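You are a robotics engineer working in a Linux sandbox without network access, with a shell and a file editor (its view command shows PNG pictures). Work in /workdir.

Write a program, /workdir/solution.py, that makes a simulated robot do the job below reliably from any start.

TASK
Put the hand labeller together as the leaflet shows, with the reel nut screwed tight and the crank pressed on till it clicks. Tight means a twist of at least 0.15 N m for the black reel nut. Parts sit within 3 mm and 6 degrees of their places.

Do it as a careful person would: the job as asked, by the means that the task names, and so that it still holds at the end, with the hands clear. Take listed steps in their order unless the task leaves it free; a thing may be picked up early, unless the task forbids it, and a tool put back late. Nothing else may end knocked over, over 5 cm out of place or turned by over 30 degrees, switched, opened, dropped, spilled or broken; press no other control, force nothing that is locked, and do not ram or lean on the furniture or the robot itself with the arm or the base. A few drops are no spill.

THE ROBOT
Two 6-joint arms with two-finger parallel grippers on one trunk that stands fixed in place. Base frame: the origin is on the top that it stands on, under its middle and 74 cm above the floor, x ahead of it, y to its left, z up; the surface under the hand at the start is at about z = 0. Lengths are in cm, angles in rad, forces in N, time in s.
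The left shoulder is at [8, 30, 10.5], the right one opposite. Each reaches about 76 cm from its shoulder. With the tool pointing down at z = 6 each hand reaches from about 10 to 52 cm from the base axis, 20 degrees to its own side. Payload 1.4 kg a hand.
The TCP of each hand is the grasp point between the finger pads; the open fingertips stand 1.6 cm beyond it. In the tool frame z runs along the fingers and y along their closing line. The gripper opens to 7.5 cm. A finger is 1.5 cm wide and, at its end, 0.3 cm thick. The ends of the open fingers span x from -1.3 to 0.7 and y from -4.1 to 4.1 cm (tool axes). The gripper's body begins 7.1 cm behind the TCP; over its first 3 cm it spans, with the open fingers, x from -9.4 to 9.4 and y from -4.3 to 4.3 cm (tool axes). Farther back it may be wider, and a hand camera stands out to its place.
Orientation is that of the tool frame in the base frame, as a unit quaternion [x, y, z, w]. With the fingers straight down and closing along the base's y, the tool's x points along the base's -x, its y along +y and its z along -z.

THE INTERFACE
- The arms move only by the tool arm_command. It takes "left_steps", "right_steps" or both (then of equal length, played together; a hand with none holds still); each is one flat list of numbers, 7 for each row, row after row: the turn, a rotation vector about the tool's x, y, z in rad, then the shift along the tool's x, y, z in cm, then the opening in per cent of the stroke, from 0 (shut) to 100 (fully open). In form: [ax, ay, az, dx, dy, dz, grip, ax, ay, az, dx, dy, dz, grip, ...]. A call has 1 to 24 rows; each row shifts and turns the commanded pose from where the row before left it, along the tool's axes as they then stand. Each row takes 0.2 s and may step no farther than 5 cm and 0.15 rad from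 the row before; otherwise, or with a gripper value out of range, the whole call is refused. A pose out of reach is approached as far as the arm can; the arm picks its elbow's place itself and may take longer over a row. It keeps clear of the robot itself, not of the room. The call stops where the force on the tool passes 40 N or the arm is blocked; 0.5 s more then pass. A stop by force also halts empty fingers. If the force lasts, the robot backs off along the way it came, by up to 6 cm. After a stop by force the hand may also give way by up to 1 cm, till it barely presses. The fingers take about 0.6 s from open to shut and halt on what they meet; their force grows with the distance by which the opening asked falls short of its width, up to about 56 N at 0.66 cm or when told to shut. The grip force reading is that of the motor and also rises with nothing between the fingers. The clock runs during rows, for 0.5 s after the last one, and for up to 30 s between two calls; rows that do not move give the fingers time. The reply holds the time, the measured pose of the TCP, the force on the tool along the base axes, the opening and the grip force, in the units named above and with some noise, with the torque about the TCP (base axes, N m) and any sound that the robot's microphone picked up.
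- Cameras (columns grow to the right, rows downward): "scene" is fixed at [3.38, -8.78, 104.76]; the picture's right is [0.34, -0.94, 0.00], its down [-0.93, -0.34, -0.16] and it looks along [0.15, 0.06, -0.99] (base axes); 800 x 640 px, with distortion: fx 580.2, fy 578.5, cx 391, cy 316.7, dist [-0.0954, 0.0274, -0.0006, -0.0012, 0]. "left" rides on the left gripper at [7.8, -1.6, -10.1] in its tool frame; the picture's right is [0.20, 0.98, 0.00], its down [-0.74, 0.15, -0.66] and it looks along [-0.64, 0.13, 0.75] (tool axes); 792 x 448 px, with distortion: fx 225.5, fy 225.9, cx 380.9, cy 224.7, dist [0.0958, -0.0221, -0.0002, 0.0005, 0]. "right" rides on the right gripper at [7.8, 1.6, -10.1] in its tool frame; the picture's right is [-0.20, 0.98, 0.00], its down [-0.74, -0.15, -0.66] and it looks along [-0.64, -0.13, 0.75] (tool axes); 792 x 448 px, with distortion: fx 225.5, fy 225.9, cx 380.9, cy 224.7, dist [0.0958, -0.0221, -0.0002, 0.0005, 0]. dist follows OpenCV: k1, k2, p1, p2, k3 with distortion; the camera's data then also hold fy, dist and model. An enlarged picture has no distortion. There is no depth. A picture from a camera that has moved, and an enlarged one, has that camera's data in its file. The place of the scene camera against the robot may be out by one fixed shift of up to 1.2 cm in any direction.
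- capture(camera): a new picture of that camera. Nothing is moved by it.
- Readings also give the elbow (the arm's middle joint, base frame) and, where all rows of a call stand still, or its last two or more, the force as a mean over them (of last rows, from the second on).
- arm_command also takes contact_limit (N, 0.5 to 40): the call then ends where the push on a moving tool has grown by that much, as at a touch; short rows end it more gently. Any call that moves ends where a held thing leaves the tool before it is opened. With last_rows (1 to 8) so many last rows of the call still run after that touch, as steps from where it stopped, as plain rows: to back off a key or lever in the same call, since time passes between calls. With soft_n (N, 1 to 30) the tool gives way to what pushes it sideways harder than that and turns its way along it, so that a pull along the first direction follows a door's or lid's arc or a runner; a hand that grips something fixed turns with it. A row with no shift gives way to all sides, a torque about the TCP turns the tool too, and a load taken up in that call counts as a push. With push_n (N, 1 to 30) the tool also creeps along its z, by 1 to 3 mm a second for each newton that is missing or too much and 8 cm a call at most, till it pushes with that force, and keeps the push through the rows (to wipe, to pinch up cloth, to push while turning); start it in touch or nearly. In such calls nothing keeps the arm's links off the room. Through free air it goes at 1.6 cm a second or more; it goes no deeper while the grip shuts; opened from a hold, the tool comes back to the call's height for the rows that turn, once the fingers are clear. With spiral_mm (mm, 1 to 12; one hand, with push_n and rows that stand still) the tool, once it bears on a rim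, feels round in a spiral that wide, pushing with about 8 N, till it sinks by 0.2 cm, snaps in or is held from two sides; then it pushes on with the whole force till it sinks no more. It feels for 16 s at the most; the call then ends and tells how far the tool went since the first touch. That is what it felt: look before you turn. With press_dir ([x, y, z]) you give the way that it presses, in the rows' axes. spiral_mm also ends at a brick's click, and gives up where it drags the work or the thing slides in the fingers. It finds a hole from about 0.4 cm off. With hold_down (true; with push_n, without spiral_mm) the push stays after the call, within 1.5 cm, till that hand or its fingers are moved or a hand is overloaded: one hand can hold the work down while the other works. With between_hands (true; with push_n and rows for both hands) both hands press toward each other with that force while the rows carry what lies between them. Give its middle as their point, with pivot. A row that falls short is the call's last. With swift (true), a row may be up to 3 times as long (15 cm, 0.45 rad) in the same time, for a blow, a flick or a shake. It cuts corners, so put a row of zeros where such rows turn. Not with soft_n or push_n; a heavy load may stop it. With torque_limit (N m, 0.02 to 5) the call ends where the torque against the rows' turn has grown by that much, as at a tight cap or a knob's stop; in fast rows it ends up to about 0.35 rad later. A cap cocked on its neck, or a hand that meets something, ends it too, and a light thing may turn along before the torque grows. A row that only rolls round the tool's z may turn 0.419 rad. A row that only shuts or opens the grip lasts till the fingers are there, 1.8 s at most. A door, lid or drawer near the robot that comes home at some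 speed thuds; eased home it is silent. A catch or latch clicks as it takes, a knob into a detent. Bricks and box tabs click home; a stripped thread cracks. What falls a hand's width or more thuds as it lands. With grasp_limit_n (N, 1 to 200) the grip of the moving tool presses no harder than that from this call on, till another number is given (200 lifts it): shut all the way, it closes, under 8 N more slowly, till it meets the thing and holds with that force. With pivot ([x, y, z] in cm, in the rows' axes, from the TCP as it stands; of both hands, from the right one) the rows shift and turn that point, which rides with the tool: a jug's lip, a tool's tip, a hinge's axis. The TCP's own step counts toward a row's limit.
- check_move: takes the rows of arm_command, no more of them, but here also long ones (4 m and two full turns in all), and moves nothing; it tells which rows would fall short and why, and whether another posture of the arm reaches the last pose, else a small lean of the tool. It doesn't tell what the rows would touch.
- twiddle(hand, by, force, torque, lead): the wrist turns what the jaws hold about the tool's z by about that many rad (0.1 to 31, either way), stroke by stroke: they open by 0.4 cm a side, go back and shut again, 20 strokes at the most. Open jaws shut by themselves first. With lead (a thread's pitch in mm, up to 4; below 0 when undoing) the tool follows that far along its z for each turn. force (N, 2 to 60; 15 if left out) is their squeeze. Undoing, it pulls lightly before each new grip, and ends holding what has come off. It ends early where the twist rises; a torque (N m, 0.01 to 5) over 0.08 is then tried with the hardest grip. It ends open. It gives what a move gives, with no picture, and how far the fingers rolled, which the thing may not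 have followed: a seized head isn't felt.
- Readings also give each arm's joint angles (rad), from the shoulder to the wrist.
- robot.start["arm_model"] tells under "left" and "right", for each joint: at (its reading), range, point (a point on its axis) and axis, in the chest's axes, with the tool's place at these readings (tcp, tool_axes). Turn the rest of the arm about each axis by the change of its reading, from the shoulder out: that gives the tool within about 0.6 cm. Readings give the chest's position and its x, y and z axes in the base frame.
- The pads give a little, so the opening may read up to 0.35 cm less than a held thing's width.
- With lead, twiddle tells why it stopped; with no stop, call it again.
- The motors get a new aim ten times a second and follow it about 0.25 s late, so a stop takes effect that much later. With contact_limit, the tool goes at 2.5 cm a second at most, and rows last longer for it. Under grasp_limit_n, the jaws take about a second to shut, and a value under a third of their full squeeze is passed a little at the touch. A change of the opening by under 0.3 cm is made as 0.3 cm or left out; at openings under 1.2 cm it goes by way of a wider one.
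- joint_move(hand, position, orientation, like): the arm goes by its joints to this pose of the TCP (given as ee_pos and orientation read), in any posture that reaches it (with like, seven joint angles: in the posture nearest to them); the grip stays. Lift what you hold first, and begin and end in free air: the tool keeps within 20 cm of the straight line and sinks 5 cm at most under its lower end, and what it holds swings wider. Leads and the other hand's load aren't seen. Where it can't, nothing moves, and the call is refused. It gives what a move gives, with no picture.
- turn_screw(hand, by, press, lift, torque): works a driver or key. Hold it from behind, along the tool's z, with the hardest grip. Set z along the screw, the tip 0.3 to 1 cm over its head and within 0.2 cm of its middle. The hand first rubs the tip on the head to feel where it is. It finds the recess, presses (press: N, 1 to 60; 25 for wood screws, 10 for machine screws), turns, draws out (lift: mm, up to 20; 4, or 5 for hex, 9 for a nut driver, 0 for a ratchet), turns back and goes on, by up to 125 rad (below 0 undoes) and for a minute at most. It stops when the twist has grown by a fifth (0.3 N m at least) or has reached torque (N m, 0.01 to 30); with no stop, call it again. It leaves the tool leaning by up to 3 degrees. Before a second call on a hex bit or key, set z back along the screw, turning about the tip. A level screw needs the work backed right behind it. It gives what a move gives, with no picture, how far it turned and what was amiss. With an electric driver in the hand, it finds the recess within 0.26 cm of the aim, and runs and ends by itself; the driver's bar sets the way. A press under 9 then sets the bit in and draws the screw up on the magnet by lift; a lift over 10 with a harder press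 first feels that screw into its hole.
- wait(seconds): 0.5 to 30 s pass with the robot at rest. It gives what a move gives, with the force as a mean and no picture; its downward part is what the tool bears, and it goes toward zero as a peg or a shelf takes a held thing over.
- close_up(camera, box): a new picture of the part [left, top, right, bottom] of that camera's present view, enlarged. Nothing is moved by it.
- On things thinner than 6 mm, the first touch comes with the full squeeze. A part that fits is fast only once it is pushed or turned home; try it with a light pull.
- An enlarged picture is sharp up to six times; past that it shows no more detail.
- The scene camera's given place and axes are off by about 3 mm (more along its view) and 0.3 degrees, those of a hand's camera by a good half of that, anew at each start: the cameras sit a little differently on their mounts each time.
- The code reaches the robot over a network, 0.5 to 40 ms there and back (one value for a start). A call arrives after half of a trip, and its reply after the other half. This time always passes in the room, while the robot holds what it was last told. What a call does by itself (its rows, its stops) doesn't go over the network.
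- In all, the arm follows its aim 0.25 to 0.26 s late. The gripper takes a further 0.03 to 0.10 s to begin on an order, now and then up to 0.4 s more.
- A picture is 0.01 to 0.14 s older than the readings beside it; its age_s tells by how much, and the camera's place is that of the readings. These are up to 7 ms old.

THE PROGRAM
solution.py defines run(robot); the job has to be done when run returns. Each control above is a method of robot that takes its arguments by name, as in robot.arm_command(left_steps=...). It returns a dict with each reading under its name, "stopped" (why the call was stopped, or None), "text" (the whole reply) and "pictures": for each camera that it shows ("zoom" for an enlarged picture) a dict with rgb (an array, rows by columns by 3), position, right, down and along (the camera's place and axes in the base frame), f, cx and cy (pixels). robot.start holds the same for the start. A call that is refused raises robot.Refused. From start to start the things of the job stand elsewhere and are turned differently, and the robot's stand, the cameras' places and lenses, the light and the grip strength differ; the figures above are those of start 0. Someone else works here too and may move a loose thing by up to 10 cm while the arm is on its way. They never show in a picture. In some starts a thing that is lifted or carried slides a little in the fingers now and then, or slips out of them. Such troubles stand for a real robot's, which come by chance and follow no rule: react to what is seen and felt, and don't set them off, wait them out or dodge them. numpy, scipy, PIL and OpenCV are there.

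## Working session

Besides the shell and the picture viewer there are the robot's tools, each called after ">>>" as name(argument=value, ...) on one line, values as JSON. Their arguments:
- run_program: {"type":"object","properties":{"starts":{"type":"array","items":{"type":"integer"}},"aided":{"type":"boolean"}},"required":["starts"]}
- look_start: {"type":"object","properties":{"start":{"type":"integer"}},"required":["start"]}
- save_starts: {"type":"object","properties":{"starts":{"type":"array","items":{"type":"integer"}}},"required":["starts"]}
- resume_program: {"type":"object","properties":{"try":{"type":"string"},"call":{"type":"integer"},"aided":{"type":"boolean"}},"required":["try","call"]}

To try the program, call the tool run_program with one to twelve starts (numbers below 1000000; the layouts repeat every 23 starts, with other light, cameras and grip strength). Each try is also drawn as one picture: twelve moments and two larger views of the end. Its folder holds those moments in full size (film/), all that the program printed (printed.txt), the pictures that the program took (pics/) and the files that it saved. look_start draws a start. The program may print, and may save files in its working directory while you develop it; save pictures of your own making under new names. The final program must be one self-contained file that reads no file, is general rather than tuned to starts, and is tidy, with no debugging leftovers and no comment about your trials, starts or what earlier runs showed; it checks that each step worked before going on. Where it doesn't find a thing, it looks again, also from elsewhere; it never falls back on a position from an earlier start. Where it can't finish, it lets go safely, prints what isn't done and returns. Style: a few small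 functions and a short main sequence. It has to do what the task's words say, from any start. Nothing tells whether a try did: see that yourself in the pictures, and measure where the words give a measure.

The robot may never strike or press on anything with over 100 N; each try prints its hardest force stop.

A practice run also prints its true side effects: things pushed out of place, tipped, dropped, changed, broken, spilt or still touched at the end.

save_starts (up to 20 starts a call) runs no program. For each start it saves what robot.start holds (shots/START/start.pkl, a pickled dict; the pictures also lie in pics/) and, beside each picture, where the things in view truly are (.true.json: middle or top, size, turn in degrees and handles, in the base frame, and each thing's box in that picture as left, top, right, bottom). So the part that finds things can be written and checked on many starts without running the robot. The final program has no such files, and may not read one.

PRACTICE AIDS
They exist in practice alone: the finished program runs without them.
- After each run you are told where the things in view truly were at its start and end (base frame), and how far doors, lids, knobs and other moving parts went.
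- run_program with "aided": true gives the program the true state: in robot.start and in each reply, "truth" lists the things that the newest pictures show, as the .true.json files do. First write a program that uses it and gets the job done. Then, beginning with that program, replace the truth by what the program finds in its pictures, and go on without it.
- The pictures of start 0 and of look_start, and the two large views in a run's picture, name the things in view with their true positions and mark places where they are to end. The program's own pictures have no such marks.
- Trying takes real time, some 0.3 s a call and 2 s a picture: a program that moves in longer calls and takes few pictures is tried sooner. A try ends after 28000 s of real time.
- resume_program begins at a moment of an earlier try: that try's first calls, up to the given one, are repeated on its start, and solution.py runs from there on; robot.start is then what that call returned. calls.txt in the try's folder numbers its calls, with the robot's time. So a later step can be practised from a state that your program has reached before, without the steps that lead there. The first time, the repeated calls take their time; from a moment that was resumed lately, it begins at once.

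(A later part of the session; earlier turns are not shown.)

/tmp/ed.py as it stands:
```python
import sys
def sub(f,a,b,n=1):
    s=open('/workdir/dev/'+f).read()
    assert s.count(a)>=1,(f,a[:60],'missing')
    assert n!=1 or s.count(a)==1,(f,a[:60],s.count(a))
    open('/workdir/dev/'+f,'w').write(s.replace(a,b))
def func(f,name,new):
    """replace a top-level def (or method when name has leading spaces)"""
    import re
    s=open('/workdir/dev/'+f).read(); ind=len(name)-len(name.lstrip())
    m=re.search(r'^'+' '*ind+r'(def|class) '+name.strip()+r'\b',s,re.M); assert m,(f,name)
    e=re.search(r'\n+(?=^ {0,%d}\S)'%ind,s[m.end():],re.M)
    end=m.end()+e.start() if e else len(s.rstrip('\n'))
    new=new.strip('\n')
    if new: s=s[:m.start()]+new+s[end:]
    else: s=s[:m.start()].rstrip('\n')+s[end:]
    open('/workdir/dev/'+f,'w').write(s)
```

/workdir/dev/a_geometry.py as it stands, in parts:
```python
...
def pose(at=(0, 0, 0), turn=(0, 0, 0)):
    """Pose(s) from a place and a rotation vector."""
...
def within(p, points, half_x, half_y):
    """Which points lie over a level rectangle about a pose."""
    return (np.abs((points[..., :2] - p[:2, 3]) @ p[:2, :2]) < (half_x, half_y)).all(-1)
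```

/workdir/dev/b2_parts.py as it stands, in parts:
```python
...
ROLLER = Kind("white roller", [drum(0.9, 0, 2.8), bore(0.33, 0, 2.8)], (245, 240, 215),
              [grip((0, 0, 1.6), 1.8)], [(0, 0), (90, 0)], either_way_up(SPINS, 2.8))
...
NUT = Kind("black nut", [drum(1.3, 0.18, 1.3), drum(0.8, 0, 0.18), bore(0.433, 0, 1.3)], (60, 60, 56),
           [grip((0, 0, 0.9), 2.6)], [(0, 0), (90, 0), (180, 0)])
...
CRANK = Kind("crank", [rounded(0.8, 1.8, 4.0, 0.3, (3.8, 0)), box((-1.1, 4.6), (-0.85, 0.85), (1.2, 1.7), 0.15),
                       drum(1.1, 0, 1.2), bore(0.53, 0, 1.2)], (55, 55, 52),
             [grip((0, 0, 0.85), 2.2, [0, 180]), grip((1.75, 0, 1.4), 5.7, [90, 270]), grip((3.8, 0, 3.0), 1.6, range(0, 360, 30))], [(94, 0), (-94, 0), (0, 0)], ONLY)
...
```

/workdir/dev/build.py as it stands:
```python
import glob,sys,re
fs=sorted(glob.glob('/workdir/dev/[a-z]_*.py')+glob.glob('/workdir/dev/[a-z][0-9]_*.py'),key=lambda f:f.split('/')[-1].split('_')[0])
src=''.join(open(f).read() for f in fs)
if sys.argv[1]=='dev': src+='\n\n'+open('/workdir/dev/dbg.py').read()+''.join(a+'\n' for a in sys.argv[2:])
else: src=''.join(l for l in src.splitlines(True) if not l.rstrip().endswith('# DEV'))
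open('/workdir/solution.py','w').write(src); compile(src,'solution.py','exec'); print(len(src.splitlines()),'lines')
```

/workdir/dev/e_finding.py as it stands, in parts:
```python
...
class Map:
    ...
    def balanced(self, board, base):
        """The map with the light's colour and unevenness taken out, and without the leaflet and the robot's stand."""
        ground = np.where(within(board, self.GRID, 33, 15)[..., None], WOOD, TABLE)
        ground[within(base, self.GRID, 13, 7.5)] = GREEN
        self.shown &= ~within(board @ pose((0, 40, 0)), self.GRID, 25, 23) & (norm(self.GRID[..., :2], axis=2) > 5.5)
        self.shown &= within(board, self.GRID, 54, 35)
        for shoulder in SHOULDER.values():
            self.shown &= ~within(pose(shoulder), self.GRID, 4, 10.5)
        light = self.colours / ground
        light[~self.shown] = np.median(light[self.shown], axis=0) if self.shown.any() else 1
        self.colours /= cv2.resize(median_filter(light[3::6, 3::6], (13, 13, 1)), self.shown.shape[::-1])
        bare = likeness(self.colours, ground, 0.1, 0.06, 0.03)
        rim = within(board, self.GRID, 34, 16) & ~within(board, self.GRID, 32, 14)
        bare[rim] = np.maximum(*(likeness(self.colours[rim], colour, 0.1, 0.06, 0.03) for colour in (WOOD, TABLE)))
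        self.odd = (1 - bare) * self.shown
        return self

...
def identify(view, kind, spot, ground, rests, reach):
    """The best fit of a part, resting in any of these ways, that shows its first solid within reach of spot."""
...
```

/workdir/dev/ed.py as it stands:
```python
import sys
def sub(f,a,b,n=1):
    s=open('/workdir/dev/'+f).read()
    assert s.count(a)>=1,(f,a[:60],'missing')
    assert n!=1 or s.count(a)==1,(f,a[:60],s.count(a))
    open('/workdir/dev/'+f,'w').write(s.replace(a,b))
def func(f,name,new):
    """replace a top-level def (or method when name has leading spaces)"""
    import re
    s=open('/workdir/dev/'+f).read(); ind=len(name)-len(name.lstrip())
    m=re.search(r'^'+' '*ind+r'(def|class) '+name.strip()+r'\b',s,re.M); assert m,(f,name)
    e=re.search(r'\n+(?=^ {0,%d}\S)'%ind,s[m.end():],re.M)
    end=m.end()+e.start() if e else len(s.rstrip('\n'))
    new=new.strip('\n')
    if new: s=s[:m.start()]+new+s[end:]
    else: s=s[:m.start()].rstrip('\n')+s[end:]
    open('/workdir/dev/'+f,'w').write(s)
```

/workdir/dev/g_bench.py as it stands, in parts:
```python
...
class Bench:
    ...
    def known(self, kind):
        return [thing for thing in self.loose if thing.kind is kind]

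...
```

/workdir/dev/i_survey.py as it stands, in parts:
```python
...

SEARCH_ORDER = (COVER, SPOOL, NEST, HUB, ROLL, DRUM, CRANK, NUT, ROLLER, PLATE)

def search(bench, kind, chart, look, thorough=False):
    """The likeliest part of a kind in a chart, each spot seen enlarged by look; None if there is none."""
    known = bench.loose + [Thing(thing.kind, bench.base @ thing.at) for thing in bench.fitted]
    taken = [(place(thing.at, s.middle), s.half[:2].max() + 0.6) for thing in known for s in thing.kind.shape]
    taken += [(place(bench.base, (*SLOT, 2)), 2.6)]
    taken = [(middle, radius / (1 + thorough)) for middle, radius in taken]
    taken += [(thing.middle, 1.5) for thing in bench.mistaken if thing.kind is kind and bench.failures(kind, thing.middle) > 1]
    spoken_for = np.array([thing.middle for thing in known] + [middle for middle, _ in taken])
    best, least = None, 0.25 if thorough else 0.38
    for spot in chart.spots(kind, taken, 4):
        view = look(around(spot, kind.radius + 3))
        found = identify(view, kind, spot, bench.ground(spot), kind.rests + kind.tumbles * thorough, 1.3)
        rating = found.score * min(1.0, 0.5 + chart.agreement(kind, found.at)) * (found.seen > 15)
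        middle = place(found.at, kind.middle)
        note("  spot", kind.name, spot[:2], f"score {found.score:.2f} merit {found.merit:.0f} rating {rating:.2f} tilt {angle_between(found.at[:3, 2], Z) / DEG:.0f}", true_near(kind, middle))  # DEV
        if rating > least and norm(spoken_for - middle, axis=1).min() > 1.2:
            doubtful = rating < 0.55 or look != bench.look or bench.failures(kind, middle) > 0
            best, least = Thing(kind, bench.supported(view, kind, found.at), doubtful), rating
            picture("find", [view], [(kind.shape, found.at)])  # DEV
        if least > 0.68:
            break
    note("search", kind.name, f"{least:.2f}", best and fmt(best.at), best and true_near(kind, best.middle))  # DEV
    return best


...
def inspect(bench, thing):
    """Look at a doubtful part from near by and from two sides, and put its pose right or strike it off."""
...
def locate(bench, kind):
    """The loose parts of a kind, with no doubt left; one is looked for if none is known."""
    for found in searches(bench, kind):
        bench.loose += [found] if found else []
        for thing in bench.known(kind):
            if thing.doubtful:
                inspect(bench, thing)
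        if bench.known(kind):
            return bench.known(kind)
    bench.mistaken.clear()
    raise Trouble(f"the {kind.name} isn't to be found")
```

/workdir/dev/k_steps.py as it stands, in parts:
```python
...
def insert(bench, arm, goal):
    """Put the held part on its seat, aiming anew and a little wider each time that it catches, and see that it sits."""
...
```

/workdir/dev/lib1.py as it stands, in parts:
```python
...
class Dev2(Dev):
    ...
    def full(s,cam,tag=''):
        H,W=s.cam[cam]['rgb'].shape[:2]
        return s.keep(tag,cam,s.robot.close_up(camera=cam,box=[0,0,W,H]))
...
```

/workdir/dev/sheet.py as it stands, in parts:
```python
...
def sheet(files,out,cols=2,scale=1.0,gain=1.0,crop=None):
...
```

>>> run_program(starts=[23,24,25,26,27,28,29,30,31,32,33,34], aided=true)

```text
start 23: the program ran to its end; ended at 80 s after 59 calls; force stops 0; side effects: none; picture: runs/028_start23/film.png
truly, at the start (base frame, cm): labeller base middle [28.6, 4.4, 4.3], turned -89.0 degrees; grey reel hub middle [28.6, 34.9, 2.1], turned 35.0 degrees; ampoule label roll middle [39.4, 22.7, 1.9], turned -20.0 degrees; red reel cover middle [11.9, 13.0, 1.1], turned 162.0 degrees; white guide roller middle [14.0, 31.3, 1.4], turned 13.0 degrees; white guide roller middle [16.1, -5.1, 2.2], turned 174.0 degrees; steel peel plate middle [41.7, -1.5, 2.5], turned -89.0 degrees; blue take-up spool middle [38.6, -21.1, 2.3], turned -54.0 degrees; black drive drum middle [39.3, -14.0, 2.8], turned -89.0 degrees; orange ampoule nest middle [9.0, -11.6, 0.8], turned 116.0 degrees; black reel nut middle [39.3, 3.4, 1.5], turned -45.0 degrees; crank middle [29.4, -30.2, 1.1], turned 23.0 degrees; labeller work board middle [30.6, 4.4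, 1.0], turned -89.0 degrees; labeller leaflet middle [57.5, 3.0, 13.3], turned -90.0 degrees
truly, at the end (base frame, cm): labeller base middle [28.6, 4.4, 4.3], turned -89.0 degrees; grey reel hub middle [28.6, 34.9, 2.1], turned 35.0 degrees; ampoule label roll middle [39.4, 22.7, 1.9], turned -20.0 degrees; red reel cover middle [11.9, 13.0, 1.1], turned 162.0 degrees; white guide roller middle [14.0, 31.3, 1.4], turned 13.0 degrees; white guide roller middle [16.1, -5.1, 2.2], turned 174.0 degrees; steel peel plate middle [41.7, -1.5, 2.5], turned -89.0 degrees; blue take-up spool middle [38.6, -21.1, 2.3], turned -54.0 degrees; black drive drum middle [39.3, -14.0, 2.8], turned -89.0 degrees; orange ampoule nest middle [9.0, -11.6, 0.8], turned 116.0 degrees; black reel nut middle [39.3, 3.4, 1.5], turned -45.0 degrees; crank middle [29.4, -30.2, 1.1], turned 23.0 degrees

start 24: the program ran to its end; ended at 73 s after 53 calls; force stops 0; side effects: none; picture: runs/028_start24/film.png
truly, at the start (base frame, cm): labeller base middle [32.8, -8.6, 4.3], turned -90.0 degrees; grey reel hub middle [41.8, 23.7, 2.1], turned -118.0 degrees; ampoule label roll middle [34.2, 9.9, 1.9], turned -90.0 degrees; red reel cover middle [24.0, 22.3, 1.5], turned 38.0 degrees; white guide roller middle [21.0, -11.4, 2.2], turned 112.0 degrees; white guide roller middle [15.3, 6.3, 1.4], turned 102.0 degrees; steel peel plate middle [45.8, -14.5, 2.5], turned -90.0 degrees; blue take-up spool middle [30.6, -39.5, 2.3], turned 58.0 degrees; black drive drum middle [44.4, -22.0, 2.8], turned 82.0 degrees; orange ampoule nest middle [18.2, -22.1, 1.3], turned 170.0 degrees; black reel nut middle [47.6, 0.8, 1.5], turned 7.0 degrees; crank middle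 [32.1, -32.6, 1.8], turned 26.0 degrees; labeller work board middle [34.8, -8.6, 1.0], turned -90.0 degrees; labeller leaflet middle [62.5, -7.0, 13.3], turned -90.0 degrees; red tape gun middle [24.9, 68.5, 2.9], turned 0.0 degrees
truly, at the end (base frame, cm): labeller base middle [32.8, -8.6, 4.3], turned -90.0 degrees; grey reel hub middle [41.8, 23.7, 2.1], turned -118.0 degrees; ampoule label roll middle [34.2, 9.9, 1.9], turned -90.0 degrees; red reel cover middle [24.0, 22.3, 1.5], turned 38.0 degrees; white guide roller middle [21.0, -11.4, 2.2], turned 112.0 degrees; white guide roller middle [15.3, 6.3, 1.4], turned 102.0 degrees; steel peel plate middle [45.8, -14.5, 2.5], turned -90.0 degrees; blue take-up spool middle [30.6, -39.5, 2.3], turned 58.0 degrees; black drive drum middle [44.4, -22.0, 2.8], turned 82.0 degrees; orange ampoule nest middle [18.2, -22.1, 1.3], turned 170.0 degrees; black reel nut middle [47.6, 0.8, 1.5], turned 7.0 degrees; crank middle [32.1, -32.6, 1.8], turned 26.0 degrees

start 25: the program ran to its end; ended at 77 s after 54 calls; force stops 0; side effects: none; picture: runs/028_start25/film.png
truly, at the start (base frame, cm): labeller base middle [33.0, -2.0, 4.3], turned -90.0 degrees; grey reel hub middle [38.6, 25.9, 2.1], turned -172.0 degrees; ampoule label roll middle [47.0, -0.8, 1.9], turned -79.0 degrees; red reel cover middle [24.4, 20.2, 1.5], turned -164.0 degrees; white guide roller middle [20.1, 2.5, 2.2], turned -68.0 degrees; white guide roller middle [11.7, -15.9, 1.4], turned -165.0 degrees; steel peel plate middle [46.0, -8.0, 2.5], turned -90.0 degrees; blue take-up spool middle [48.6, -31.6, 2.3], turned 80.0 degrees; black drive drum middle [48.1, -16.5, 2.8], turned -91.0 degrees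; orange ampoule nest middle [25.7, -23.6, 1.6], turned 125.0 degrees; black reel nut middle [49.8, 12.5, 1.5], turned 106.0 degrees; crank middle [40.5, -31.2, 1.8], turned -155.0 degrees; labeller work board middle [35.0, -2.0, 1.0], turned -90.0 degrees; labeller leaflet middle [62.5, -2.0, 13.3], turned -90.0 degrees
truly, at the end (base frame, cm): labeller base middle [33.0, -2.0, 4.3], turned -90.0 degrees; grey reel hub middle [38.6, 25.9, 2.1], turned -172.0 degrees; ampoule label roll middle [47.0, -0.8, 1.9], turned -79.0 degrees; red reel cover middle [24.4, 20.2, 1.5], turned -164.0 degrees; white guide roller middle [20.1, 2.5, 2.2], turned -68.0 degrees; white guide roller middle [11.7, -15.9, 1.4], turned -165.0 degrees; steel peel plate middle [46.0, -8.0, 2.5], turned -90.0 degrees; blue take-up spool middle [48.6, -31.6, 2.3], turned 80.0 degrees; black drive drum middle [48.1, -16.5, 2.8], turned -91.0 degrees; orange ampoule nest middle [25.7, -23.6, 1.6], turned 125.0 degrees; black reel nut middle [49.8, 12.5, 1.5], turned 106.0 degrees; crank middle [40.5, -31.2, 1.8], turned -155.0 degrees

start 26: the program ran to its end; ended at 77 s after 57 calls; force stops 0; side effects: none; picture: runs/028_start26/film.png
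truly, at the start (base frame, cm): labeller base middle [33.0, -2.0, 4.3], turned -90.0 degrees; grey reel hub middle [30.9, 28.1, 2.1], turned 110.0 degrees; ampoule label roll middle [45.8, 8.5, 1.9], turned -10.0 degrees; red reel cover middle [12.1, 15.1, 0.7], turned -124.0 degrees; white guide roller middle [22.0, 6.0, 2.2], turned -73.0 degrees; white guide roller middle [15.3, -12.3, 1.4], turned -51.0 degrees; steel peel plate middle [46.0, -8.0, 2.5], turned -90.0 degrees; blue take-up spool middle [32.4, -20.6, 2.3], turned -66.0 degrees; black drive drum middle [48.4, -23.6, 2.8], turned -68.0 degrees; orange ampoule nest middle [9.2, -14.0, 0.8], turned -17.0 degrees; black reel nut middle [32.5, 17.9, 1.5], turned -116.0 degrees; crank middle [31.4, -32.5, 1.8], turned -102.0 degrees; labeller work board middle [35.0, -2.0, 1.0], turned -90.0 degrees; labeller leaflet middle [61.9, 3.1, 13.3], turned -88.0 degrees
truly, at the end (base frame, cm): labeller base middle [33.0, -2.0, 4.3], turned -90.0 degrees; grey reel hub middle [30.9, 28.1, 2.1], turned 110.0 degrees; ampoule label roll middle [45.8, 8.5, 1.9], turned -10.0 degrees; red reel cover middle [12.1, 15.1, 0.7], turned -124.0 degrees; white guide roller middle [22.0, 6.0, 2.2], turned -73.0 degrees; white guide roller middle [15.3, -12.3, 1.4], turned -51.0 degrees; steel peel plate middle [46.0, -8.0, 2.5], turned -90.0 degrees; blue take-up spool middle [32.4, -20.6, 2.3], turned -66.0 degrees; black drive drum middle [48.4, -23.6, 2.8], turned -68.0 degrees; orange ampoule nest middle [9.2, -14.0, 0.8], turned -17.0 degrees; black reel nut middle [32.5, 17.9, 1.5], turned -116.0 degrees; crank middle [31.4, -32.5, 1.8], turned -102.0 degrees

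start 27: the program ran to its end; ended at 76 s after 60 calls; force stops 0; side effects: none; picture: runs/028_start27/film.png
truly, at the start (base frame, cm): labeller base middle [32.9, -9.6, 4.3], turned -90.0 degrees; grey reel hub middle [50.3, 19.9, 2.1], turned 106.0 degrees; ampoule label roll middle [34.5, 8.9, 1.9], turned -90.0 degrees; red reel cover middle [24.3, 20.6, 1.5], turned 41.0 degrees; white guide roller middle [13.6, -7.4, 1.4], turned 14.0 degrees; white guide roller middle [29.8, -37.8, 2.2], turned 102.0 degrees; steel peel plate middle [45.9, -15.7, 2.5], turned -90.0 degrees; blue take-up spool middle [44.2, -39.6, 2.3], turned 92.0 degrees; black drive drum middle [48.2, -25.1, 2.8], turned -172.0 degrees; orange ampoule nest middle [20.7, -33.8, 1.6], turned 126.0 degrees; black reel nut middle [49.4, -7.3, 1.5], turned 51.0 degrees; crank middle [30.6, -27.0, 1.8], turned -106.0 degrees; labeller work board middle [34.9, -9.6, 1.0], turned -90.0 degrees; labeller leaflet middle [62.5, -12.0, 13.3], turned -90.0 degrees; red tape gun middle [24.9, 63.5, 2.9], turned 0.0 degrees
truly, at the end (base frame, cm): labeller base middle [32.9, -9.6, 4.3], turned -90.0 degrees; grey reel hub middle [50.3, 19.9, 2.1], turned 106.0 degrees; ampoule label roll middle [34.5, 8.9, 1.9], turned -90.0 degrees; red reel cover middle [24.3, 20.6, 1.5], turned 41.0 degrees; white guide roller middle [13.6, -7.4, 1.4], turned 14.0 degrees; white guide roller middle [29.8, -37.8, 2.2], turned 102.0 degrees; steel peel plate middle [45.9, -15.7, 2.5], turned -90.0 degrees; blue take-up spool middle [44.2, -39.6, 2.3], turned 92.0 degrees; black drive drum middle [48.2, -25.1, 2.8], turned -172.0 degrees; orange ampoule nest middle [20.7, -33.8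, 1.6], turned 126.0 degrees; black reel nut middle [49.4, -7.3, 1.5], turned 51.0 degrees; crank middle [30.6, -27.0, 1.8], turned -106.0 degrees

start 28: the program ran to its end; ended at 71 s after 51 calls; force stops 0; side effects: none; picture: runs/028_start28/film.png
truly, at the start (base frame, cm): labeller base middle [33.0, 8.0, 4.3], turned -90.0 degrees; grey reel hub middle [44.9, 38.4, 2.1], turned -105.0 degrees; ampoule label roll middle [34.5, 26.5, 1.9], turned -90.0 degrees; red reel cover middle [21.8, 30.5, 1.5], turned 27.0 degrees; white guide roller middle [28.4, 41.9, 1.4], turned 164.0 degrees; white guide roller middle [8.2, -10.8, 1.4], turned -139.0 degrees; steel peel plate middle [46.0, 2.0, 2.5], turned -90.0 degrees; blue take-up spool middle [36.7, -24.1, 2.3], turned 116.0 degrees; black drive drum middle [46.0, -9.0, 2.8], turned 158.0 degrees; orange ampoule nest middle [27.3, -20.7, 1.6], turned 108.0 degrees; black reel nut middle [46.8, 16.0, 1.5], turned -28.0 degrees; crank middle [51.0, -19.7, 1.5], turned 46.0 degrees; labeller work board middle [35.0, 8.0, 1.0], turned -90.0 degrees; labeller leaflet middle [61.6, 8.5, 13.3], turned -89.0 degrees
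truly, at the end (base frame, cm): labeller base middle [33.0, 8.0, 4.3], turned -90.0 degrees; grey reel hub middle [44.9, 38.4, 2.1], turned -105.0 degrees; ampoule label roll middle [34.5, 26.5, 1.9], turned -90.0 degrees; red reel cover middle [21.8, 30.5, 1.5], turned 27.0 degrees; white guide roller middle [28.4, 41.9, 1.4], turned 164.0 degrees; white guide roller middle [8.2, -10.8, 1.4], turned -139.0 degrees; steel peel plate middle [46.0, 2.0, 2.5], turned -90.0 degrees; blue take-up spool middle [36.7, -24.1, 2.3], turned 116.0 degrees; black drive drum middle [46.0, -9.0, 2.8], turned 158.0 degrees; orange ampoule nest middle [27.3, -20.7, 1.6], turned 108.0 degrees; black reel nut middle [46.8, 16.0, 1.5], turned -28.0 degrees; crank middle [51.0, -19.7, 1.5], turned 46.0 degrees

start 29: the program ran to its end; ended at 75 s after 57 calls; force stops 0; side effects: none; picture: runs/028_start29/film.png
truly, at the start (base frame, cm): labeller base middle [33.0, 8.0, 4.3], turned -90.0 degrees; grey reel hub middle [32.9, 40.4, 2.1], turned -70.0 degrees; ampoule label roll middle [34.5, 26.5, 1.9], turned -90.0 degrees; red reel cover middle [11.0, 14.7, 0.7], turned -115.0 degrees; white guide roller middle [16.1, -2.5, 1.4], turned -172.0 degrees; white guide roller middle [12.5, 1.7, 1.4], turned 33.0 degrees; steel peel plate middle [46.0, 2.0, 2.5], turned -90.0 degrees; blue take-up spool middle [47.5, -25.6, 2.1], turned -149.0 degrees; black drive drum middle [37.7, -11.7, 2.8], turned 42.0 degrees; orange ampoule nest middle [28.2, -24.2, 1.6], turned 33.0 degrees; black reel nut middle [41.9, 29.0, 1.5], turned 87.0 degrees; crank middle [30.8, -10.6, 1.8], turned -87.0 degrees; labeller work board middle [35.0, 8.0, 1.0], turned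 -90.0 degrees; labeller leaflet middle [62.1, 8.2, 13.3], turned -89.0 degrees
truly, at the end (base frame, cm): labeller base middle [33.0, 8.0, 4.3], turned -90.0 degrees; grey reel hub middle [32.9, 40.4, 2.1], turned -70.0 degrees; ampoule label roll middle [34.5, 26.5, 1.9], turned -90.0 degrees; red reel cover middle [11.0, 14.7, 0.7], turned -115.0 degrees; white guide roller middle [16.1, -2.5, 1.4], turned -172.0 degrees; white guide roller middle [12.5, 1.7, 1.4], turned 33.0 degrees; steel peel plate middle [46.0, 2.0, 2.5], turned -90.0 degrees; blue take-up spool middle [47.5, -25.6, 2.1], turned -149.0 degrees; black drive drum middle [37.7, -11.7, 2.8], turned 42.0 degrees; orange ampoule nest middle [28.2, -24.2, 1.6], turned 33.0 degrees; black reel nut middle [41.9, 29.0, 1.5], turned 87.0 degrees; crank middle [30.8, -10.6, 1.8], turned -87.0 degrees

start 30: the program ran to its end; ended at 74 s after 54 calls; force stops 0; side effects: none; picture: runs/028_start30/film.png
truly, at the start (base frame, cm): labeller base middle [28.0, 8.0, 4.3], turned -90.0 degrees; grey reel hub middle [44.4, 38.3, 2.1], turned 142.0 degrees; ampoule label roll middle [29.5, 26.5, 1.9], turned -90.0 degrees; red reel cover middle [20.7, 38.6, 1.5], turned -166.0 degrees; white guide roller middle [11.3, -0.3, 1.4], turned -114.0 degrees; white guide roller middle [8.3, -9.4, 1.4], turned -138.0 degrees; steel peel plate middle [41.0, 2.0, 2.5], turned -90.0 degrees; blue take-up spool middle [26.8, -13.0, 2.3], turned 74.0 degrees; black drive drum middle [39.4, -3.9, 2.8], turned -96.0 degrees; orange ampoule nest middle [18.0, -15.2, 1.6], turned -3.0 degrees; black reel nut middle [43.1, 10.2, 1.5], turned -161.0 degrees; crank middle [33.6, -18.1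, 1.8], turned 96.0 degrees; labeller work board middle [30.0, 8.0, 1.0], turned -90.0 degrees; labeller leaflet middle [57.5, 8.0, 13.3], turned -90.0 degrees
truly, at the end (base frame, cm): labeller base middle [28.0, 8.0, 4.3], turned -90.0 degrees; grey reel hub middle [44.4, 38.3, 2.1], turned 142.0 degrees; ampoule label roll middle [29.5, 26.5, 1.9], turned -90.0 degrees; red reel cover middle [20.7, 38.6, 1.5], turned -166.0 degrees; white guide roller middle [11.3, -0.3, 1.4], turned -114.0 degrees; white guide roller middle [8.3, -9.4, 1.4], turned -138.0 degrees; steel peel plate middle [41.0, 2.0, 2.5], turned -90.0 degrees; blue take-up spool middle [26.8, -13.0, 2.3], turned 74.0 degrees; black drive drum middle [39.4, -3.9, 2.8], turned -96.0 degrees; orange ampoule nest middle [18.0, -15.2, 1.6], turned -3.0 degrees; black reel nut middle [43.1, 10.2, 1.5], turned -161.0 degrees; crank middle [33.6, -18.1, 1.8], turned 96.0 degrees

start 31: the program ran to its end; ended at 76 s after 56 calls; force stops 0; side effects: none; picture: runs/028_start31/film.png
truly, at the start (base frame, cm): labeller base middle [33.0, -12.0, 4.3], turned -90.0 degrees; grey reel hub middle [41.5, 18.8, 2.1], turned -147.0 degrees; ampoule label roll middle [47.9, -0.1, 1.9], turned -159.0 degrees; red reel cover middle [18.9, 17.8, 1.3], turned 57.0 degrees; white guide roller middle [23.2, -21.1, 2.2], turned -75.0 degrees; white guide roller middle [15.2, -15.8, 1.4], turned 6.0 degrees; steel peel plate middle [46.0, -18.0, 2.5], turned -90.0 degrees; blue take-up spool middle [46.6, -44.7, 2.3], turned 144.0 degrees; black drive drum middle [46.5, -11.6, 2.8], turned -56.0 degrees; orange ampoule nest middle [21.0, -37.1, 1.6], turned -132.0 degrees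; black reel nut middle [40.5, 6.6, 1.5], turned 149.0 degrees; crank middle [32.7, -44.4, 1.7], turned -178.0 degrees; labeller work board middle [35.0, -12.0, 1.0], turned -90.0 degrees; labeller leaflet middle [62.5, -12.0, 13.3], turned -90.0 degrees; red tape gun middle [24.9, 63.5, 2.9], turned 0.0 degrees
truly, at the end (base frame, cm): labeller base middle [33.0, -12.0, 4.3], turned -90.0 degrees; grey reel hub middle [41.5, 18.8, 2.1], turned -147.0 degrees; ampoule label roll middle [47.9, -0.1, 1.9], turned -159.0 degrees; red reel cover middle [18.9, 17.8, 1.3], turned 57.0 degrees; white guide roller middle [23.2, -21.1, 2.2], turned -75.0 degrees; white guide roller middle [15.2, -15.8, 1.4], turned 6.0 degrees; steel peel plate middle [46.0, -18.0, 2.5], turned -90.0 degrees; blue take-up spool middle [46.6, -44.7, 2.3], turned 144.0 degrees; black drive drum middle [46.5, -11.6, 2.8], turned -56.0 degrees; orange ampoule nest middle [21.0, -37.1, 1.6], turned -132.0 degrees; black reel nut middle [40.5, 6.6, 1.5], turned 149.0 degrees; crank middle [32.7, -44.4, 1.7], turned -178.0 degrees

start 32: the program ran to its end; ended at 78 s after 62 calls; force stops 0; side effects: none; picture: runs/028_start32/film.png
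truly, at the start (base frame, cm): labeller base middle [28.0, 13.0, 4.3], turned -90.0 degrees; grey reel hub middle [40.9, 39.8, 2.1], turned -90.0 degrees; ampoule label roll middle [42.0, 13.5, 1.9], turned 173.0 degrees; red reel cover middle [5.1, 15.7, 0.7], turned -158.0 degrees; white guide roller middle [8.5, 5.8, 1.4], turned -96.0 degrees; white guide roller middle [13.5, 6.0, 0.9], turned 90.0 degrees; steel peel plate middle [41.0, 7.0, 2.5], turned -90.0 degrees; blue take-up spool middle [31.9, -19.2, 2.3], turned 15.0 degrees; black drive drum middle [36.6, -4.0, 2.8], turned 2.0 degrees; orange ampoule nest middle [15.6, -17.7, 1.6], turned 135.0 degrees; black reel nut middle [35.6, 29.6, 1.5], turned -135.0 degrees; crank middle [29.5, -11.8, 2.8], turned -90.0 degrees; labeller work board middle [30.0, 13.0, 1.0], turned -90.0 degrees; labeller leaflet middle [57.3, 11.6, 13.3], turned -91.0 degrees
truly, at the end (base frame, cm): labeller base middle [28.0, 13.0, 4.3], turned -90.0 degrees; grey reel hub middle [40.9, 39.8, 2.1], turned -90.0 degrees; ampoule label roll middle [42.0, 13.5, 1.9], turned 173.0 degrees; red reel cover middle [5.1, 15.7, 0.7], turned -158.0 degrees; white guide roller middle [8.5, 5.8, 1.4], turned -96.0 degrees; white guide roller middle [13.5, 6.0, 0.9], turned 90.0 degrees; steel peel plate middle [41.0, 7.0, 2.5], turned -90.0 degrees; blue take-up spool middle [31.9, -19.2, 2.3], turned 15.0 degrees; black drive drum middle [36.6, -4.0, 2.8], turned 2.0 degrees; orange ampoule nest middle [15.6, -17.7, 1.6], turned 135.0 degrees; black reel nut middle [35.6, 29.6, 1.5], turned -135.0 degrees; crank middle [29.5, -11.8, 2.8], turned -90.0 degrees

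start 33: the program ran to its end; ended at 71 s after 54 calls; force stops 0; side effects: none; picture: runs/028_start33/film.png
truly, at the start (base frame, cm): labeller base middle [33.1, -10.1, 4.3], turned -90.0 degrees; grey reel hub middle [38.9, 21.4, 2.1], turned -27.0 degrees; ampoule label roll middle [39.6, 10.0, 1.9], turned 50.0 degrees; red reel cover middle [23.4, 13.2, 1.5], turned -161.0 degrees; white guide roller middle [21.7, -10.6, 2.2], turned -7.0 degrees; white guide roller middle [12.6, -16.7, 1.4], turned -79.0 degrees; steel peel plate middle [46.1, -16.2, 2.5], turned -90.0 degrees; blue take-up spool middle [38.1, -37.3, 2.3], turned -62.0 degrees; black drive drum middle [44.6, -9.9, 2.8], turned -70.0 degrees; orange ampoule nest middle [30.1, -39.6, 1.6], turned 90.0 degrees; black reel nut middle [43.7, -22.4, 1.5], turned -32.0 degrees; crank middle [41.9, -44.0, 1.5], turned 2.0 degrees; labeller work board middle [35.1, -10.1, 1.0], turned -90.0 degrees; labeller leaflet middle [62.3, -13.3, 13.3], turned -89.0 degrees; red tape gun middle [24.9, 63.5, 2.9], turned 0.0 degrees
truly, at the end (base frame, cm): labeller base middle [33.1, -10.1, 4.3], turned -90.0 degrees; grey reel hub middle [38.9, 21.4, 2.1], turned -27.0 degrees; ampoule label roll middle [39.6, 10.0, 1.9], turned 50.0 degrees; red reel cover middle [23.4, 13.2, 1.5], turned -161.0 degrees; white guide roller middle [21.7, -10.6, 2.2], turned -7.0 degrees; white guide roller middle [12.6, -16.7, 1.4], turned -79.0 degrees; steel peel plate middle [46.1, -16.2, 2.5], turned -90.0 degrees; blue take-up spool middle [38.1, -37.3, 2.3], turned -62.0 degrees; black drive drum middle [44.6, -9.9, 2.8], turned -70.0 degrees; orange ampoule nest middle [30.1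, -39.6, 1.6], turned 90.0 degrees; black reel nut middle [43.7, -22.4, 1.5], turned -32.0 degrees; crank middle [41.9, -44.0, 1.5], turned 2.0 degrees

start 34: the program ran to its end; ended at 75 s after 55 calls; force stops 0; side effects: none; picture: runs/028_start34/film.png
truly, at the start (base frame, cm): labeller base middle [35.4, 3.2, 4.3], turned 3.0 degrees; grey reel hub middle [48.2, 29.2, 2.1], turned -161.0 degrees; ampoule label roll middle [34.5, 16.5, 1.9], turned -90.0 degrees; red reel cover middle [30.4, 28.5, 1.5], turned 60.0 degrees; white guide roller middle [15.4, -4.7, 1.4], turned -153.0 degrees; white guide roller middle [20.9, -26.3, 2.2], turned 39.0 degrees; steel peel plate middle [46.0, -8.0, 2.5], turned -90.0 degrees; blue take-up spool middle [41.0, -36.2, 2.0], turned 116.0 degrees; black drive drum middle [46.9, -21.1, 2.8], turned -63.0 degrees; orange ampoule nest middle [22.2, -13.6, 1.6], turned 175.0 degrees; black reel nut middle [49.7, -10.4, 1.5], turned 142.0 degrees; crank middle [33.1, -34.4, 1.7], turned 118.0 degrees; labeller work board middle [35.0, -2.0, 1.0], turned -90.0 degrees; labeller leaflet middle [62.5, -2.0, 13.3], turned -90.0 degrees
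truly, at the end (base frame, cm): labeller base middle [35.4, 3.2, 4.3], turned 3.0 degrees; grey reel hub middle [48.2, 29.2, 2.1], turned -161.0 degrees; ampoule label roll middle [34.5, 16.5, 1.9], turned -90.0 degrees; red reel cover middle [30.4, 28.5, 1.5], turned 60.0 degrees; white guide roller middle [15.4, -4.7, 1.4], turned -153.0 degrees; white guide roller middle [20.9, -26.3, 2.2], turned 39.0 degrees; steel peel plate middle [46.0, -8.0, 2.5], turned -90.0 degrees; blue take-up spool middle [41.0, -36.2, 2.0], turned 116.0 degrees; black drive drum middle [46.9, -21.1, 2.8], turned -63.0 degrees; orange ampoule nest middle [22.2, -13.6, 1.6], turned 175.0 degrees; black reel nut middle [49.7, -10.4, 1.5], turned 142.0 degrees; crank middle [33.1, -34.4, 1.7], turned 118.0 degrees
```

```bash
cd /workdir; cat > dev/surv.py <<'E'
import glob,re,sys,numpy as np,collections
rows=collections.defaultdict(list); junk=collections.defaultdict(list)
for d in sorted(glob.glob(f'/workdir/runs/{sys.argv[1]}*')):
    s=d.split('start')[-1]
    for l in open(d+'/log.txt'):
        m=re.search(r'spot (.*?) \[.*score (\S+) merit (\S+) rating (\S+) tilt (\d+)(?: err\[(.*?)\] tilt (\d+))?',l)
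        if m:
            e=np.array(m[6].split(),float) if m[6] else np.full(3,9.); t,tt=int(m[5]),int(m[7] or 0); k=m[1].split()[-1]
            if k in('roller','roll','nest','plate'): t,tt=min(t,180-t),min(tt,180-tt)
            if np.hypot(*e[:2])<1.5: rows[k].append(f"{m[4][1:]}"+('' if abs(t-tt)<22 else f'!{s}:t{t}/{tt}'))
            else: junk[k].append(f"{m[4][1:]}({s})")
        if re.search(r'search .* None|TROUBLE',l): print(s,l.strip()[:100])
        m=re.search(r'\] plate (\S+)',l)
        if m: rows['holder'].append(m[1][1:])
for k in rows: print(k,' '.join(rows[k]),'\n     junk',' '.join(sorted(junk[k],reverse=True)[:8]))
E
python3 dev/surv.py 028
```

```text
33 [43 t58 r80] search crank 0.38 None None
cover .76 .81 .82 .83 .81 .80 .83 .82 .85 .80 .81 .82 
     junk 
spool .75 .74 .79 .76 .72 .77 .52!29:t128/17 .78 .71 .49 .12!32:t114/0 .71 .78 
     junk .20(29) .19(29) .18(29) .09(32)
nest .78 .76 .74 .70 .64 .48!27:t86/0 .72 .76 .69 .70 .69 .70 .69 
     junk .33(27) .28(27)
hub .74 .75 .81 .73 .68 .80 .77 .77 .77 .73 .76 .75 
     junk .11(27) .11(27) .10(27)
roll .79 .81 .83 .79 .81 .81 .81 .83 .80 .77 .81 .81 
     junk .49(31)
drum .74 .73 .77 .67 .23 .70 .75 .74 .71 .76 .65 .69 .78 
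     junk .23(32) .22(32) .15(32) .14(26) .14(26)
crank .46 .75 .52 .56 .51 .76 .60 .75 .49 .61 .34 .65 
     junk .54(32) .45(34) .44(27) .44(25) .40(25) .32(23) .29(34) .28(24)
nut .58 .56 .47 .50 .58 .63 .66 .58 .58 .65 .65 .56 
     junk .43(32) .43(27) .33(30) .31(31) .30(26) .29(23) .29(23) .28(31)
roller .85 .62 .84 .85 .82 .85 .85 .75 .84 .84 .85 .75 .81 .80 .85 .86 .79 .77 .74 .74 .83 .78 .76 .77 
     junk .36(32) .35(32) .24(23) .20(30) .09(23) .08(23)
holder .67 .71 .54 .6 .54 .82 .66 .8 .68 .64 .72 .63 
     junk 
```

```bash
cd /workdir && for s in 32 26 33 27; do echo == $s; grep -h "spot\|search" runs/028_start$s/log.txt | grep "spool\|drum\|crank\|nut" | sed 's/  */ /g' | cut -c1-140; done
```

```text
== 32
[36 t62 r58] spot blue spool [ 32. -19.5] score 0.49 merit 20 rating 0.49 tilt 1 err[ 0.14 -0.15 0.16] tilt 0
[37 t62 r59] spot blue spool [ 30. -16.5] score 0.17 merit -2 rating 0.09 tilt 113 err[-1.76 4.52 0.28] tilt 0
[38 t62 r62] spot blue spool [ 34. -16.5] score 0.16 merit -4 rating 0.12 tilt 114 err[0.08 1.4 0.36] tilt 0
[38 t62 r62] search blue spool 0.49 [ 32.2 -19.33 0.64] [-0.7 -0.6 1.5] err[ 0.28 -0.12 -0.21] tilt 0
[42 t62 r73] spot black drum [37.5 -3.75] score 0.65 merit 30 rating 0.65 tilt 1 err[ 0.14 -0.04 0.19] tilt 0
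[43 t62 r76] spot black drum [-3.5 25.5] score 0.15 merit -3 rating 0.15 tilt 89 err[-38.97 30.17 -0.49] tilt 0
[44 t62 r78] spot black drum [35.75 29.25] score 0.30 merit 2 rating 0.22 tilt 147 err[-2.81 32.29 -0.24] tilt 0
[45 t62 r80] spot black drum [-4. 33.25] score 0.23 merit 0 rating 0.23 tilt 90 err[-41.73 36.43 -0.62] tilt 0
[45 t62 r80] search black drum 0.65 [36.99 -3.95 0.42] [ -0.7 -0.6 -13.6] err[ 0.37 0.08 -0.38] tilt 0
[46 t62 r84] spot crank [35.25 29.75] score 0.16 merit -2 rating 0.16 tilt 2 err[ 6.16 42.54 -0.03] tilt 0
[47 t62 r87] spot crank [ 30.5 -13.5] score 0.61 merit 19 rating 0.61 tilt 1 err[ 0.12 -0.05 -0.02] tilt 0
[48 t62 r91] spot crank [-3.75 24. ] score 0.24 merit 0 rating 0.24 tilt 99 err[-31.49 39.2 -2.06] tilt 0
[49 t62 r96] spot crank [-3.75 34.5 ] score 0.54 merit 14 rating 0.54 tilt 101 err[-34.24 48.33 -2.09] tilt 0
[49 t62 r96] search crank 0.61 [ 29.62 -10.12 0.63] [ -1.6 0.1 -89.8] err[ 0.17 -0.03 -0.14] tilt 0
[50 t62 r99] spot black nut [35.75 30. ] score 0.65 merit 13 rating 0.65 tilt 2 err[0.02 0.05 0.04] tilt 0
[51 t62 r102] spot black nut [-3.75 33.75] score 0.43 merit 3 rating 0.43 tilt 83 err[-38.97 5.48 -0.17] tilt 0
[52 t62 r104] spot black nut [-3.25 28. ] score 0.23 merit -2 rating 0.23 tilt 86 err[-38.62 0.01 -0.12] tilt 0
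[53 t62 r107] spot black nut [-3.75 31.25] score 0.27 merit 1 rating 0.25 tilt 81 err[-37.82 2.19 -0.13] tilt 0
[53 t62 r107] search black nut 0.65 [35.83 29.85 0.42] [-1.4 -1.2 8.1] err[ 0.21 0.27 -0.43] tilt 0
== 26
[35 t63 r66] spot blue spool [ 32.5 -20.5] score 0.76 merit 40 rating 0.76 tilt 1 err[0.02 0.15 0.36] tilt 0
[35 t63 r66] search blue spool 0.76 [ 32.58 -20.62 0.64] [ 0.2 -0.9 0.3] err[ 0.16 -0.02 -0.21] tilt 0
[39 t63 r82] spot black drum [ 49.25 -24. ] score 0.67 merit 33 rating 0.67 tilt 1 err[0.19 0.11 0.27] tilt 0
[40 t63 r84] spot black drum [32.25 17.75] score 0.17 merit -3 rating 0.14 tilt 90 err[-15.3 41.62 0.19] tilt 0
[41 t63 r87] spot black drum [ 31. -33.75] score 0.22 merit -0 rating 0.14 tilt 78 err[-17.55 -8.59 0.82] tilt 0
[42 t63 r89] spot black drum [ 46.25 -22. ] score 0.25 merit 0 rating 0.23 tilt 3 err[-0.71 0.86 0.14] tilt 0
[42 t63 r89] search black drum 0.67 [ 48.87 -23.69 0.42] [ 0.4 -0.9 -2.4] err[ 0.44 -0.1 -0.38] tilt 0
[43 t63 r92] spot crank [ 30.5 -34.5] score 0.56 merit 19 rating 0.56 tilt 95 err[ 0.17 -0.06 -0.01] tilt 94
[44 t63 r95] spot crank [32.5 18. ] score 0.15 merit -3 rating 0.14 tilt 103 err[ 0.38 53.2 -0.43] tilt 94
[45 t63 r97] spot crank [ 11. -34.] score 0.27 merit 2 rating 0.14 tilt 6 err[-19.37 -2.87 0.11] tilt 94
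[46 t63 r99] spot crank [ 50.25 -26.25] score 0.21 merit -0 rating 0.21 tilt 109 err[18.29 4.75 -0.41] tilt 94
[46 t63 r99] search crank 0.56 [ 33.93 -31.34 1.79] [ 66.5 -81.6 -76. ] err[ 0.21 -0.13 -0.18] tilt 94
[47 t63 r101] spot black nut [32.5 18.25] score 0.50 merit 9 rating 0.50 tilt 1 err[-0.06 0.23 0.05] tilt 0
[48 t63 r102] spot black nut [ 29.75 -35.75] score 0.27 merit 3 rating 0.27 tilt 82 err[ -2.06 -52.32 -0.16] tilt 0
[49 t63 r111] spot black nut [ 49.75 -26.5 ] score 0.35 merit 5 rating 0.30 tilt 4 err[ 17.33 -42.44 -0.22] tilt 0
[50 t63 r117] spot black nut [42.5 8.25] score 0.27 merit 1 rating 0.18 tilt 92 err[11.2 -9.22 0.57] tilt 0
[50 t63 r117] search black nut 0.50 [32.56 18.16 0.41] [ 0.2 -0.7 -6.9] err[ 0.05 0.26 -0.44] tilt 0
== 33
[35 t58 r56] spot blue spool [ 38. -37.] score 0.71 merit 35 rating 0.71 tilt 1 err[-0.07 0.03 0.22] tilt 0
[35 t58 r56] search blue spool 0.71 [ 38.18 -37.5 0.64] [ 0.5 -0.6 -9.1] err[ 0.07 -0.21 -0.22] tilt 0
[39 t58 r69] spot black drum [ 45.5 -10.25] score 0.69 merit 31 rating 0.69 tilt 1 err[-0.1 0.19 0.49] tilt 0
[39 t58 r69] search black drum 0.69 [44.86 -9.95 0.42] [ 0.4 -0.6 -2.3] err[ 0.23 -0.06 -0.38] tilt 0
[40 t58 r72] spot crank [ 43.5 -22.25] score 0.20 merit -2 rating 0.20 tilt 90 err[-0.96 20.74 0.5 ] tilt 115
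[41 t58 r75] spot crank [ 47. -12.] score 0.24 merit 1 rating 0.12 tilt 3 err[ 3.98 28.73 1.27] tilt 115
[42 t58 r77] spot crank [ 44. -45.] score 0.49 merit 14 rating 0.34 tilt 111 err[ 0.35 -0.41 -0.58] tilt 115
[43 t58 r80] spot crank [11.25 32.5 ] score 0.46 merit 4 rating 0.23 tilt 1 err[-30.12 77.42 0.49] tilt 115
[43 t58 r80] search crank 0.38 None None
[44 t58 r83] spot black nut [ 44. -22.5] score 0.65 merit 13 rating 0.65 tilt 0 err[0.05 0.06 0.14] tilt 0
[45 t58 r86] spot black nut [ 47.5 -11.25] score 0.39 merit 5 rating 0.26 tilt 2 err[ 2.06 11.74 -0.11] tilt 0
[46 t58 r88] spot black nut [ 45.75 -13. ] score 0.26 merit 1 rating 0.25 tilt 83 err[ 1.6 10.97 0.57] tilt 0
[47 t58 r89] spot black nut [47.5 -8.75] score 0.24 merit -0 rating 0.24 tilt 83 err[ 2.19 13.53 0.68] tilt 0
[47 t58 r89] search black nut 0.65 [ 43.96 -22.58 0.41] [-0.4 -0.1 -4.1] err[ 0.26 -0.18 -0.44] tilt 0
== 27
[35 t59 r56] spot blue spool [ 44.25 -39.5 ] score 0.72 merit 37 rating 0.72 tilt 1 err[ 0.02 -0.04 0.23] tilt 0
[35 t59 r56] search blue spool 0.72 [ 44.4 -39.79 0.65] [ 0.2 -1.1 -1. ] err[ 0.17 -0.19 -0.2 ] tilt 0
[45 t59 r86] spot black drum [ 49. -25.25] score 0.70 merit 33 rating 0.70 tilt 1 err[0.15 0. 0.11] tilt 0
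[45 t59 r86] search black drum 0.70 [ 48.58 -25.19 0.43] [ 0.2 -1.2 2.5] err[ 0.34 -0.1 -0.37] tilt 0
[46 t59 r88] spot crank [49.5 -7. ] score 0.46 merit 13 rating 0.44 tilt 112 err[21.89 17.88 -0.34] tilt 94
[47 t59 r92] spot crank [ 29. -28.5] score 0.51 merit 14 rating 0.51 tilt 102 err[-0.07 0.07 0.01] tilt 94
[48 t59 r95] spot crank [ 10.5 -32.75] score 0.40 merit 2 rating 0.26 tilt 94 err[-20.1 -5.21 -0.89] tilt 94
[49 t59 r98] spot crank [10.75 34.25] score 0.18 merit -1 rating 0.09 tilt 92 err[-22.92 63.15 -0.75] tilt 94
[49 t59 r98] search crank 0.51 [ 32.99 -25.89 1.92] [ 64. -93.2 -72.1] err[-0.02 0.03 -0.18] tilt 94
[50 t59 r100] spot black nut [50. -7.25] score 0.58 merit 10 rating 0.58 tilt 1 err[0.21 0.14 0.18] tilt 0
[51 t59 r104] spot black nut [ 1.5 -60. ] score 0.43 merit 3 rating 0.43 tilt 91 err[-46.74 -53.16 -0.2 ] tilt 0
[52 t59 r105] spot black nut [ 10.75 -33. ] score 0.32 merit 2 rating 0.17 tilt 94 err[-37.47 -24.91 -0.27] tilt 0
[53 t59 r106] spot black nut [ 48. -60.] score 0.15 merit -3 rating 0.11 tilt 90 err[ -0.83 -51.83 -0.17] tilt 0
[53 t59 r106] search black nut 0.58 [49.87 -7.17 0.41] [ 0.7 -0.8 -3.5] err[ 0.46 0.12 -0.44] tilt 0
```

```bash
cd /workdir && python3 - <<'E'
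import cv2,glob,sys
sys.path.insert(0,'dev'); import sheet
fs=['runs/028_start32/dbg/0036_find0.jpg','runs/028_start32/dbg/0047_find0.jpg','runs/028_start27/dbg/0046_find0.jpg','runs/028_start27/dbg/0047_find0.jpg']+glob.glob('runs/028_start29/dbg/003[5-8]_find0.jpg')[:1]+['runs/028_start26/dbg/0047_find0.jpg']
sheet.sheet([cv2.imread(f)[100:540,150:650,::-1].copy() for f in fs],'pics/s.png',3,.85)
E
```

```text
(no output)
```

View /workdir/pics/s.png

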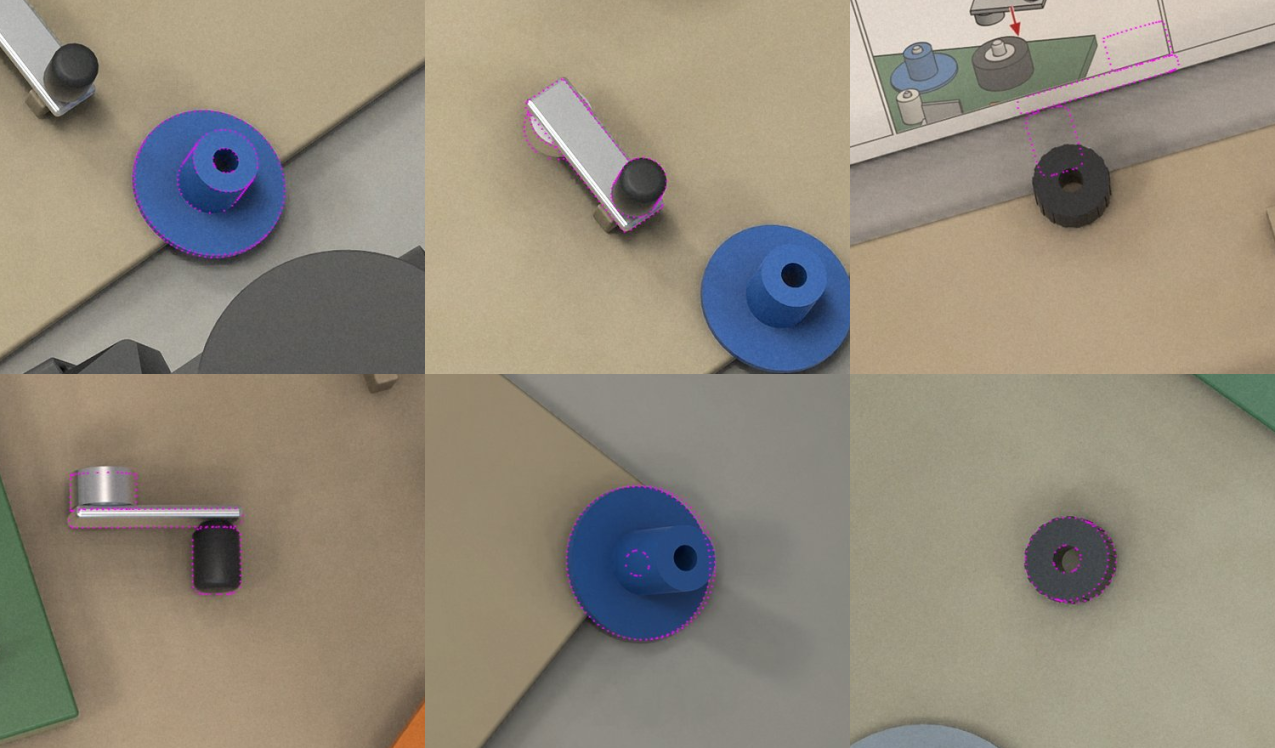

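```bash
cd /workdir && cat > /tmp/e1.py <<'E'
exec(open('/workdir/dev/ed.py').read())
sub('i_survey.py','DRUM, CRANK, NUT, ROLLER','DRUM, NUT, CRANK, ROLLER')
sub('i_survey.py',' * (found.seen > 15)',' * np.clip(found.merit / (4 * kind.radius), 0, 1)')
sub('i_survey.py','''        for thing in bench.known(kind):
            if thing.doubtful:
                inspect(bench, thing)
''','''        for thing in [thing for thing in bench.loose if thing.doubtful]:
            inspect(bench, thing)
''')
sub('e_finding.py','within(pose(shoulder), self.GRID, 4, 10.5)','within(pose(shoulder - 6 * X), self.GRID, 10, 10.5)')
E
python3 /tmp/e1.py; grep -h "spot white roller" runs/028*/log.txt | sed 's/  */ /g' | cut -d']' -f3 | cut -c1-40 | sort | head -12;  python3 dev/build.py dev
```

```text
 score 0.09 merit -4 rating 0.09 tilt 2 
 score 0.10 merit -2 rating 0.08 tilt 2 
 score 0.20 merit -1 rating 0.20 tilt 89
 score 0.35 merit -1 rating 0.24 tilt 96
 score 0.35 merit 5 rating 0.35 tilt 85 
 score 0.36 merit 5 rating 0.36 tilt 84 
 score 0.74 merit 12 rating 0.74 tilt 1 
 score 0.74 merit 15 rating 0.74 tilt 91
 score 0.75 merit 11 rating 0.75 tilt 3 
 score 0.75 merit 15 rating 0.75 tilt 1 
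 score 0.76 merit 13 rating 0.76 tilt 0 
 score 0.77 merit 12 rating 0.77 tilt 4 
1874 lines
```

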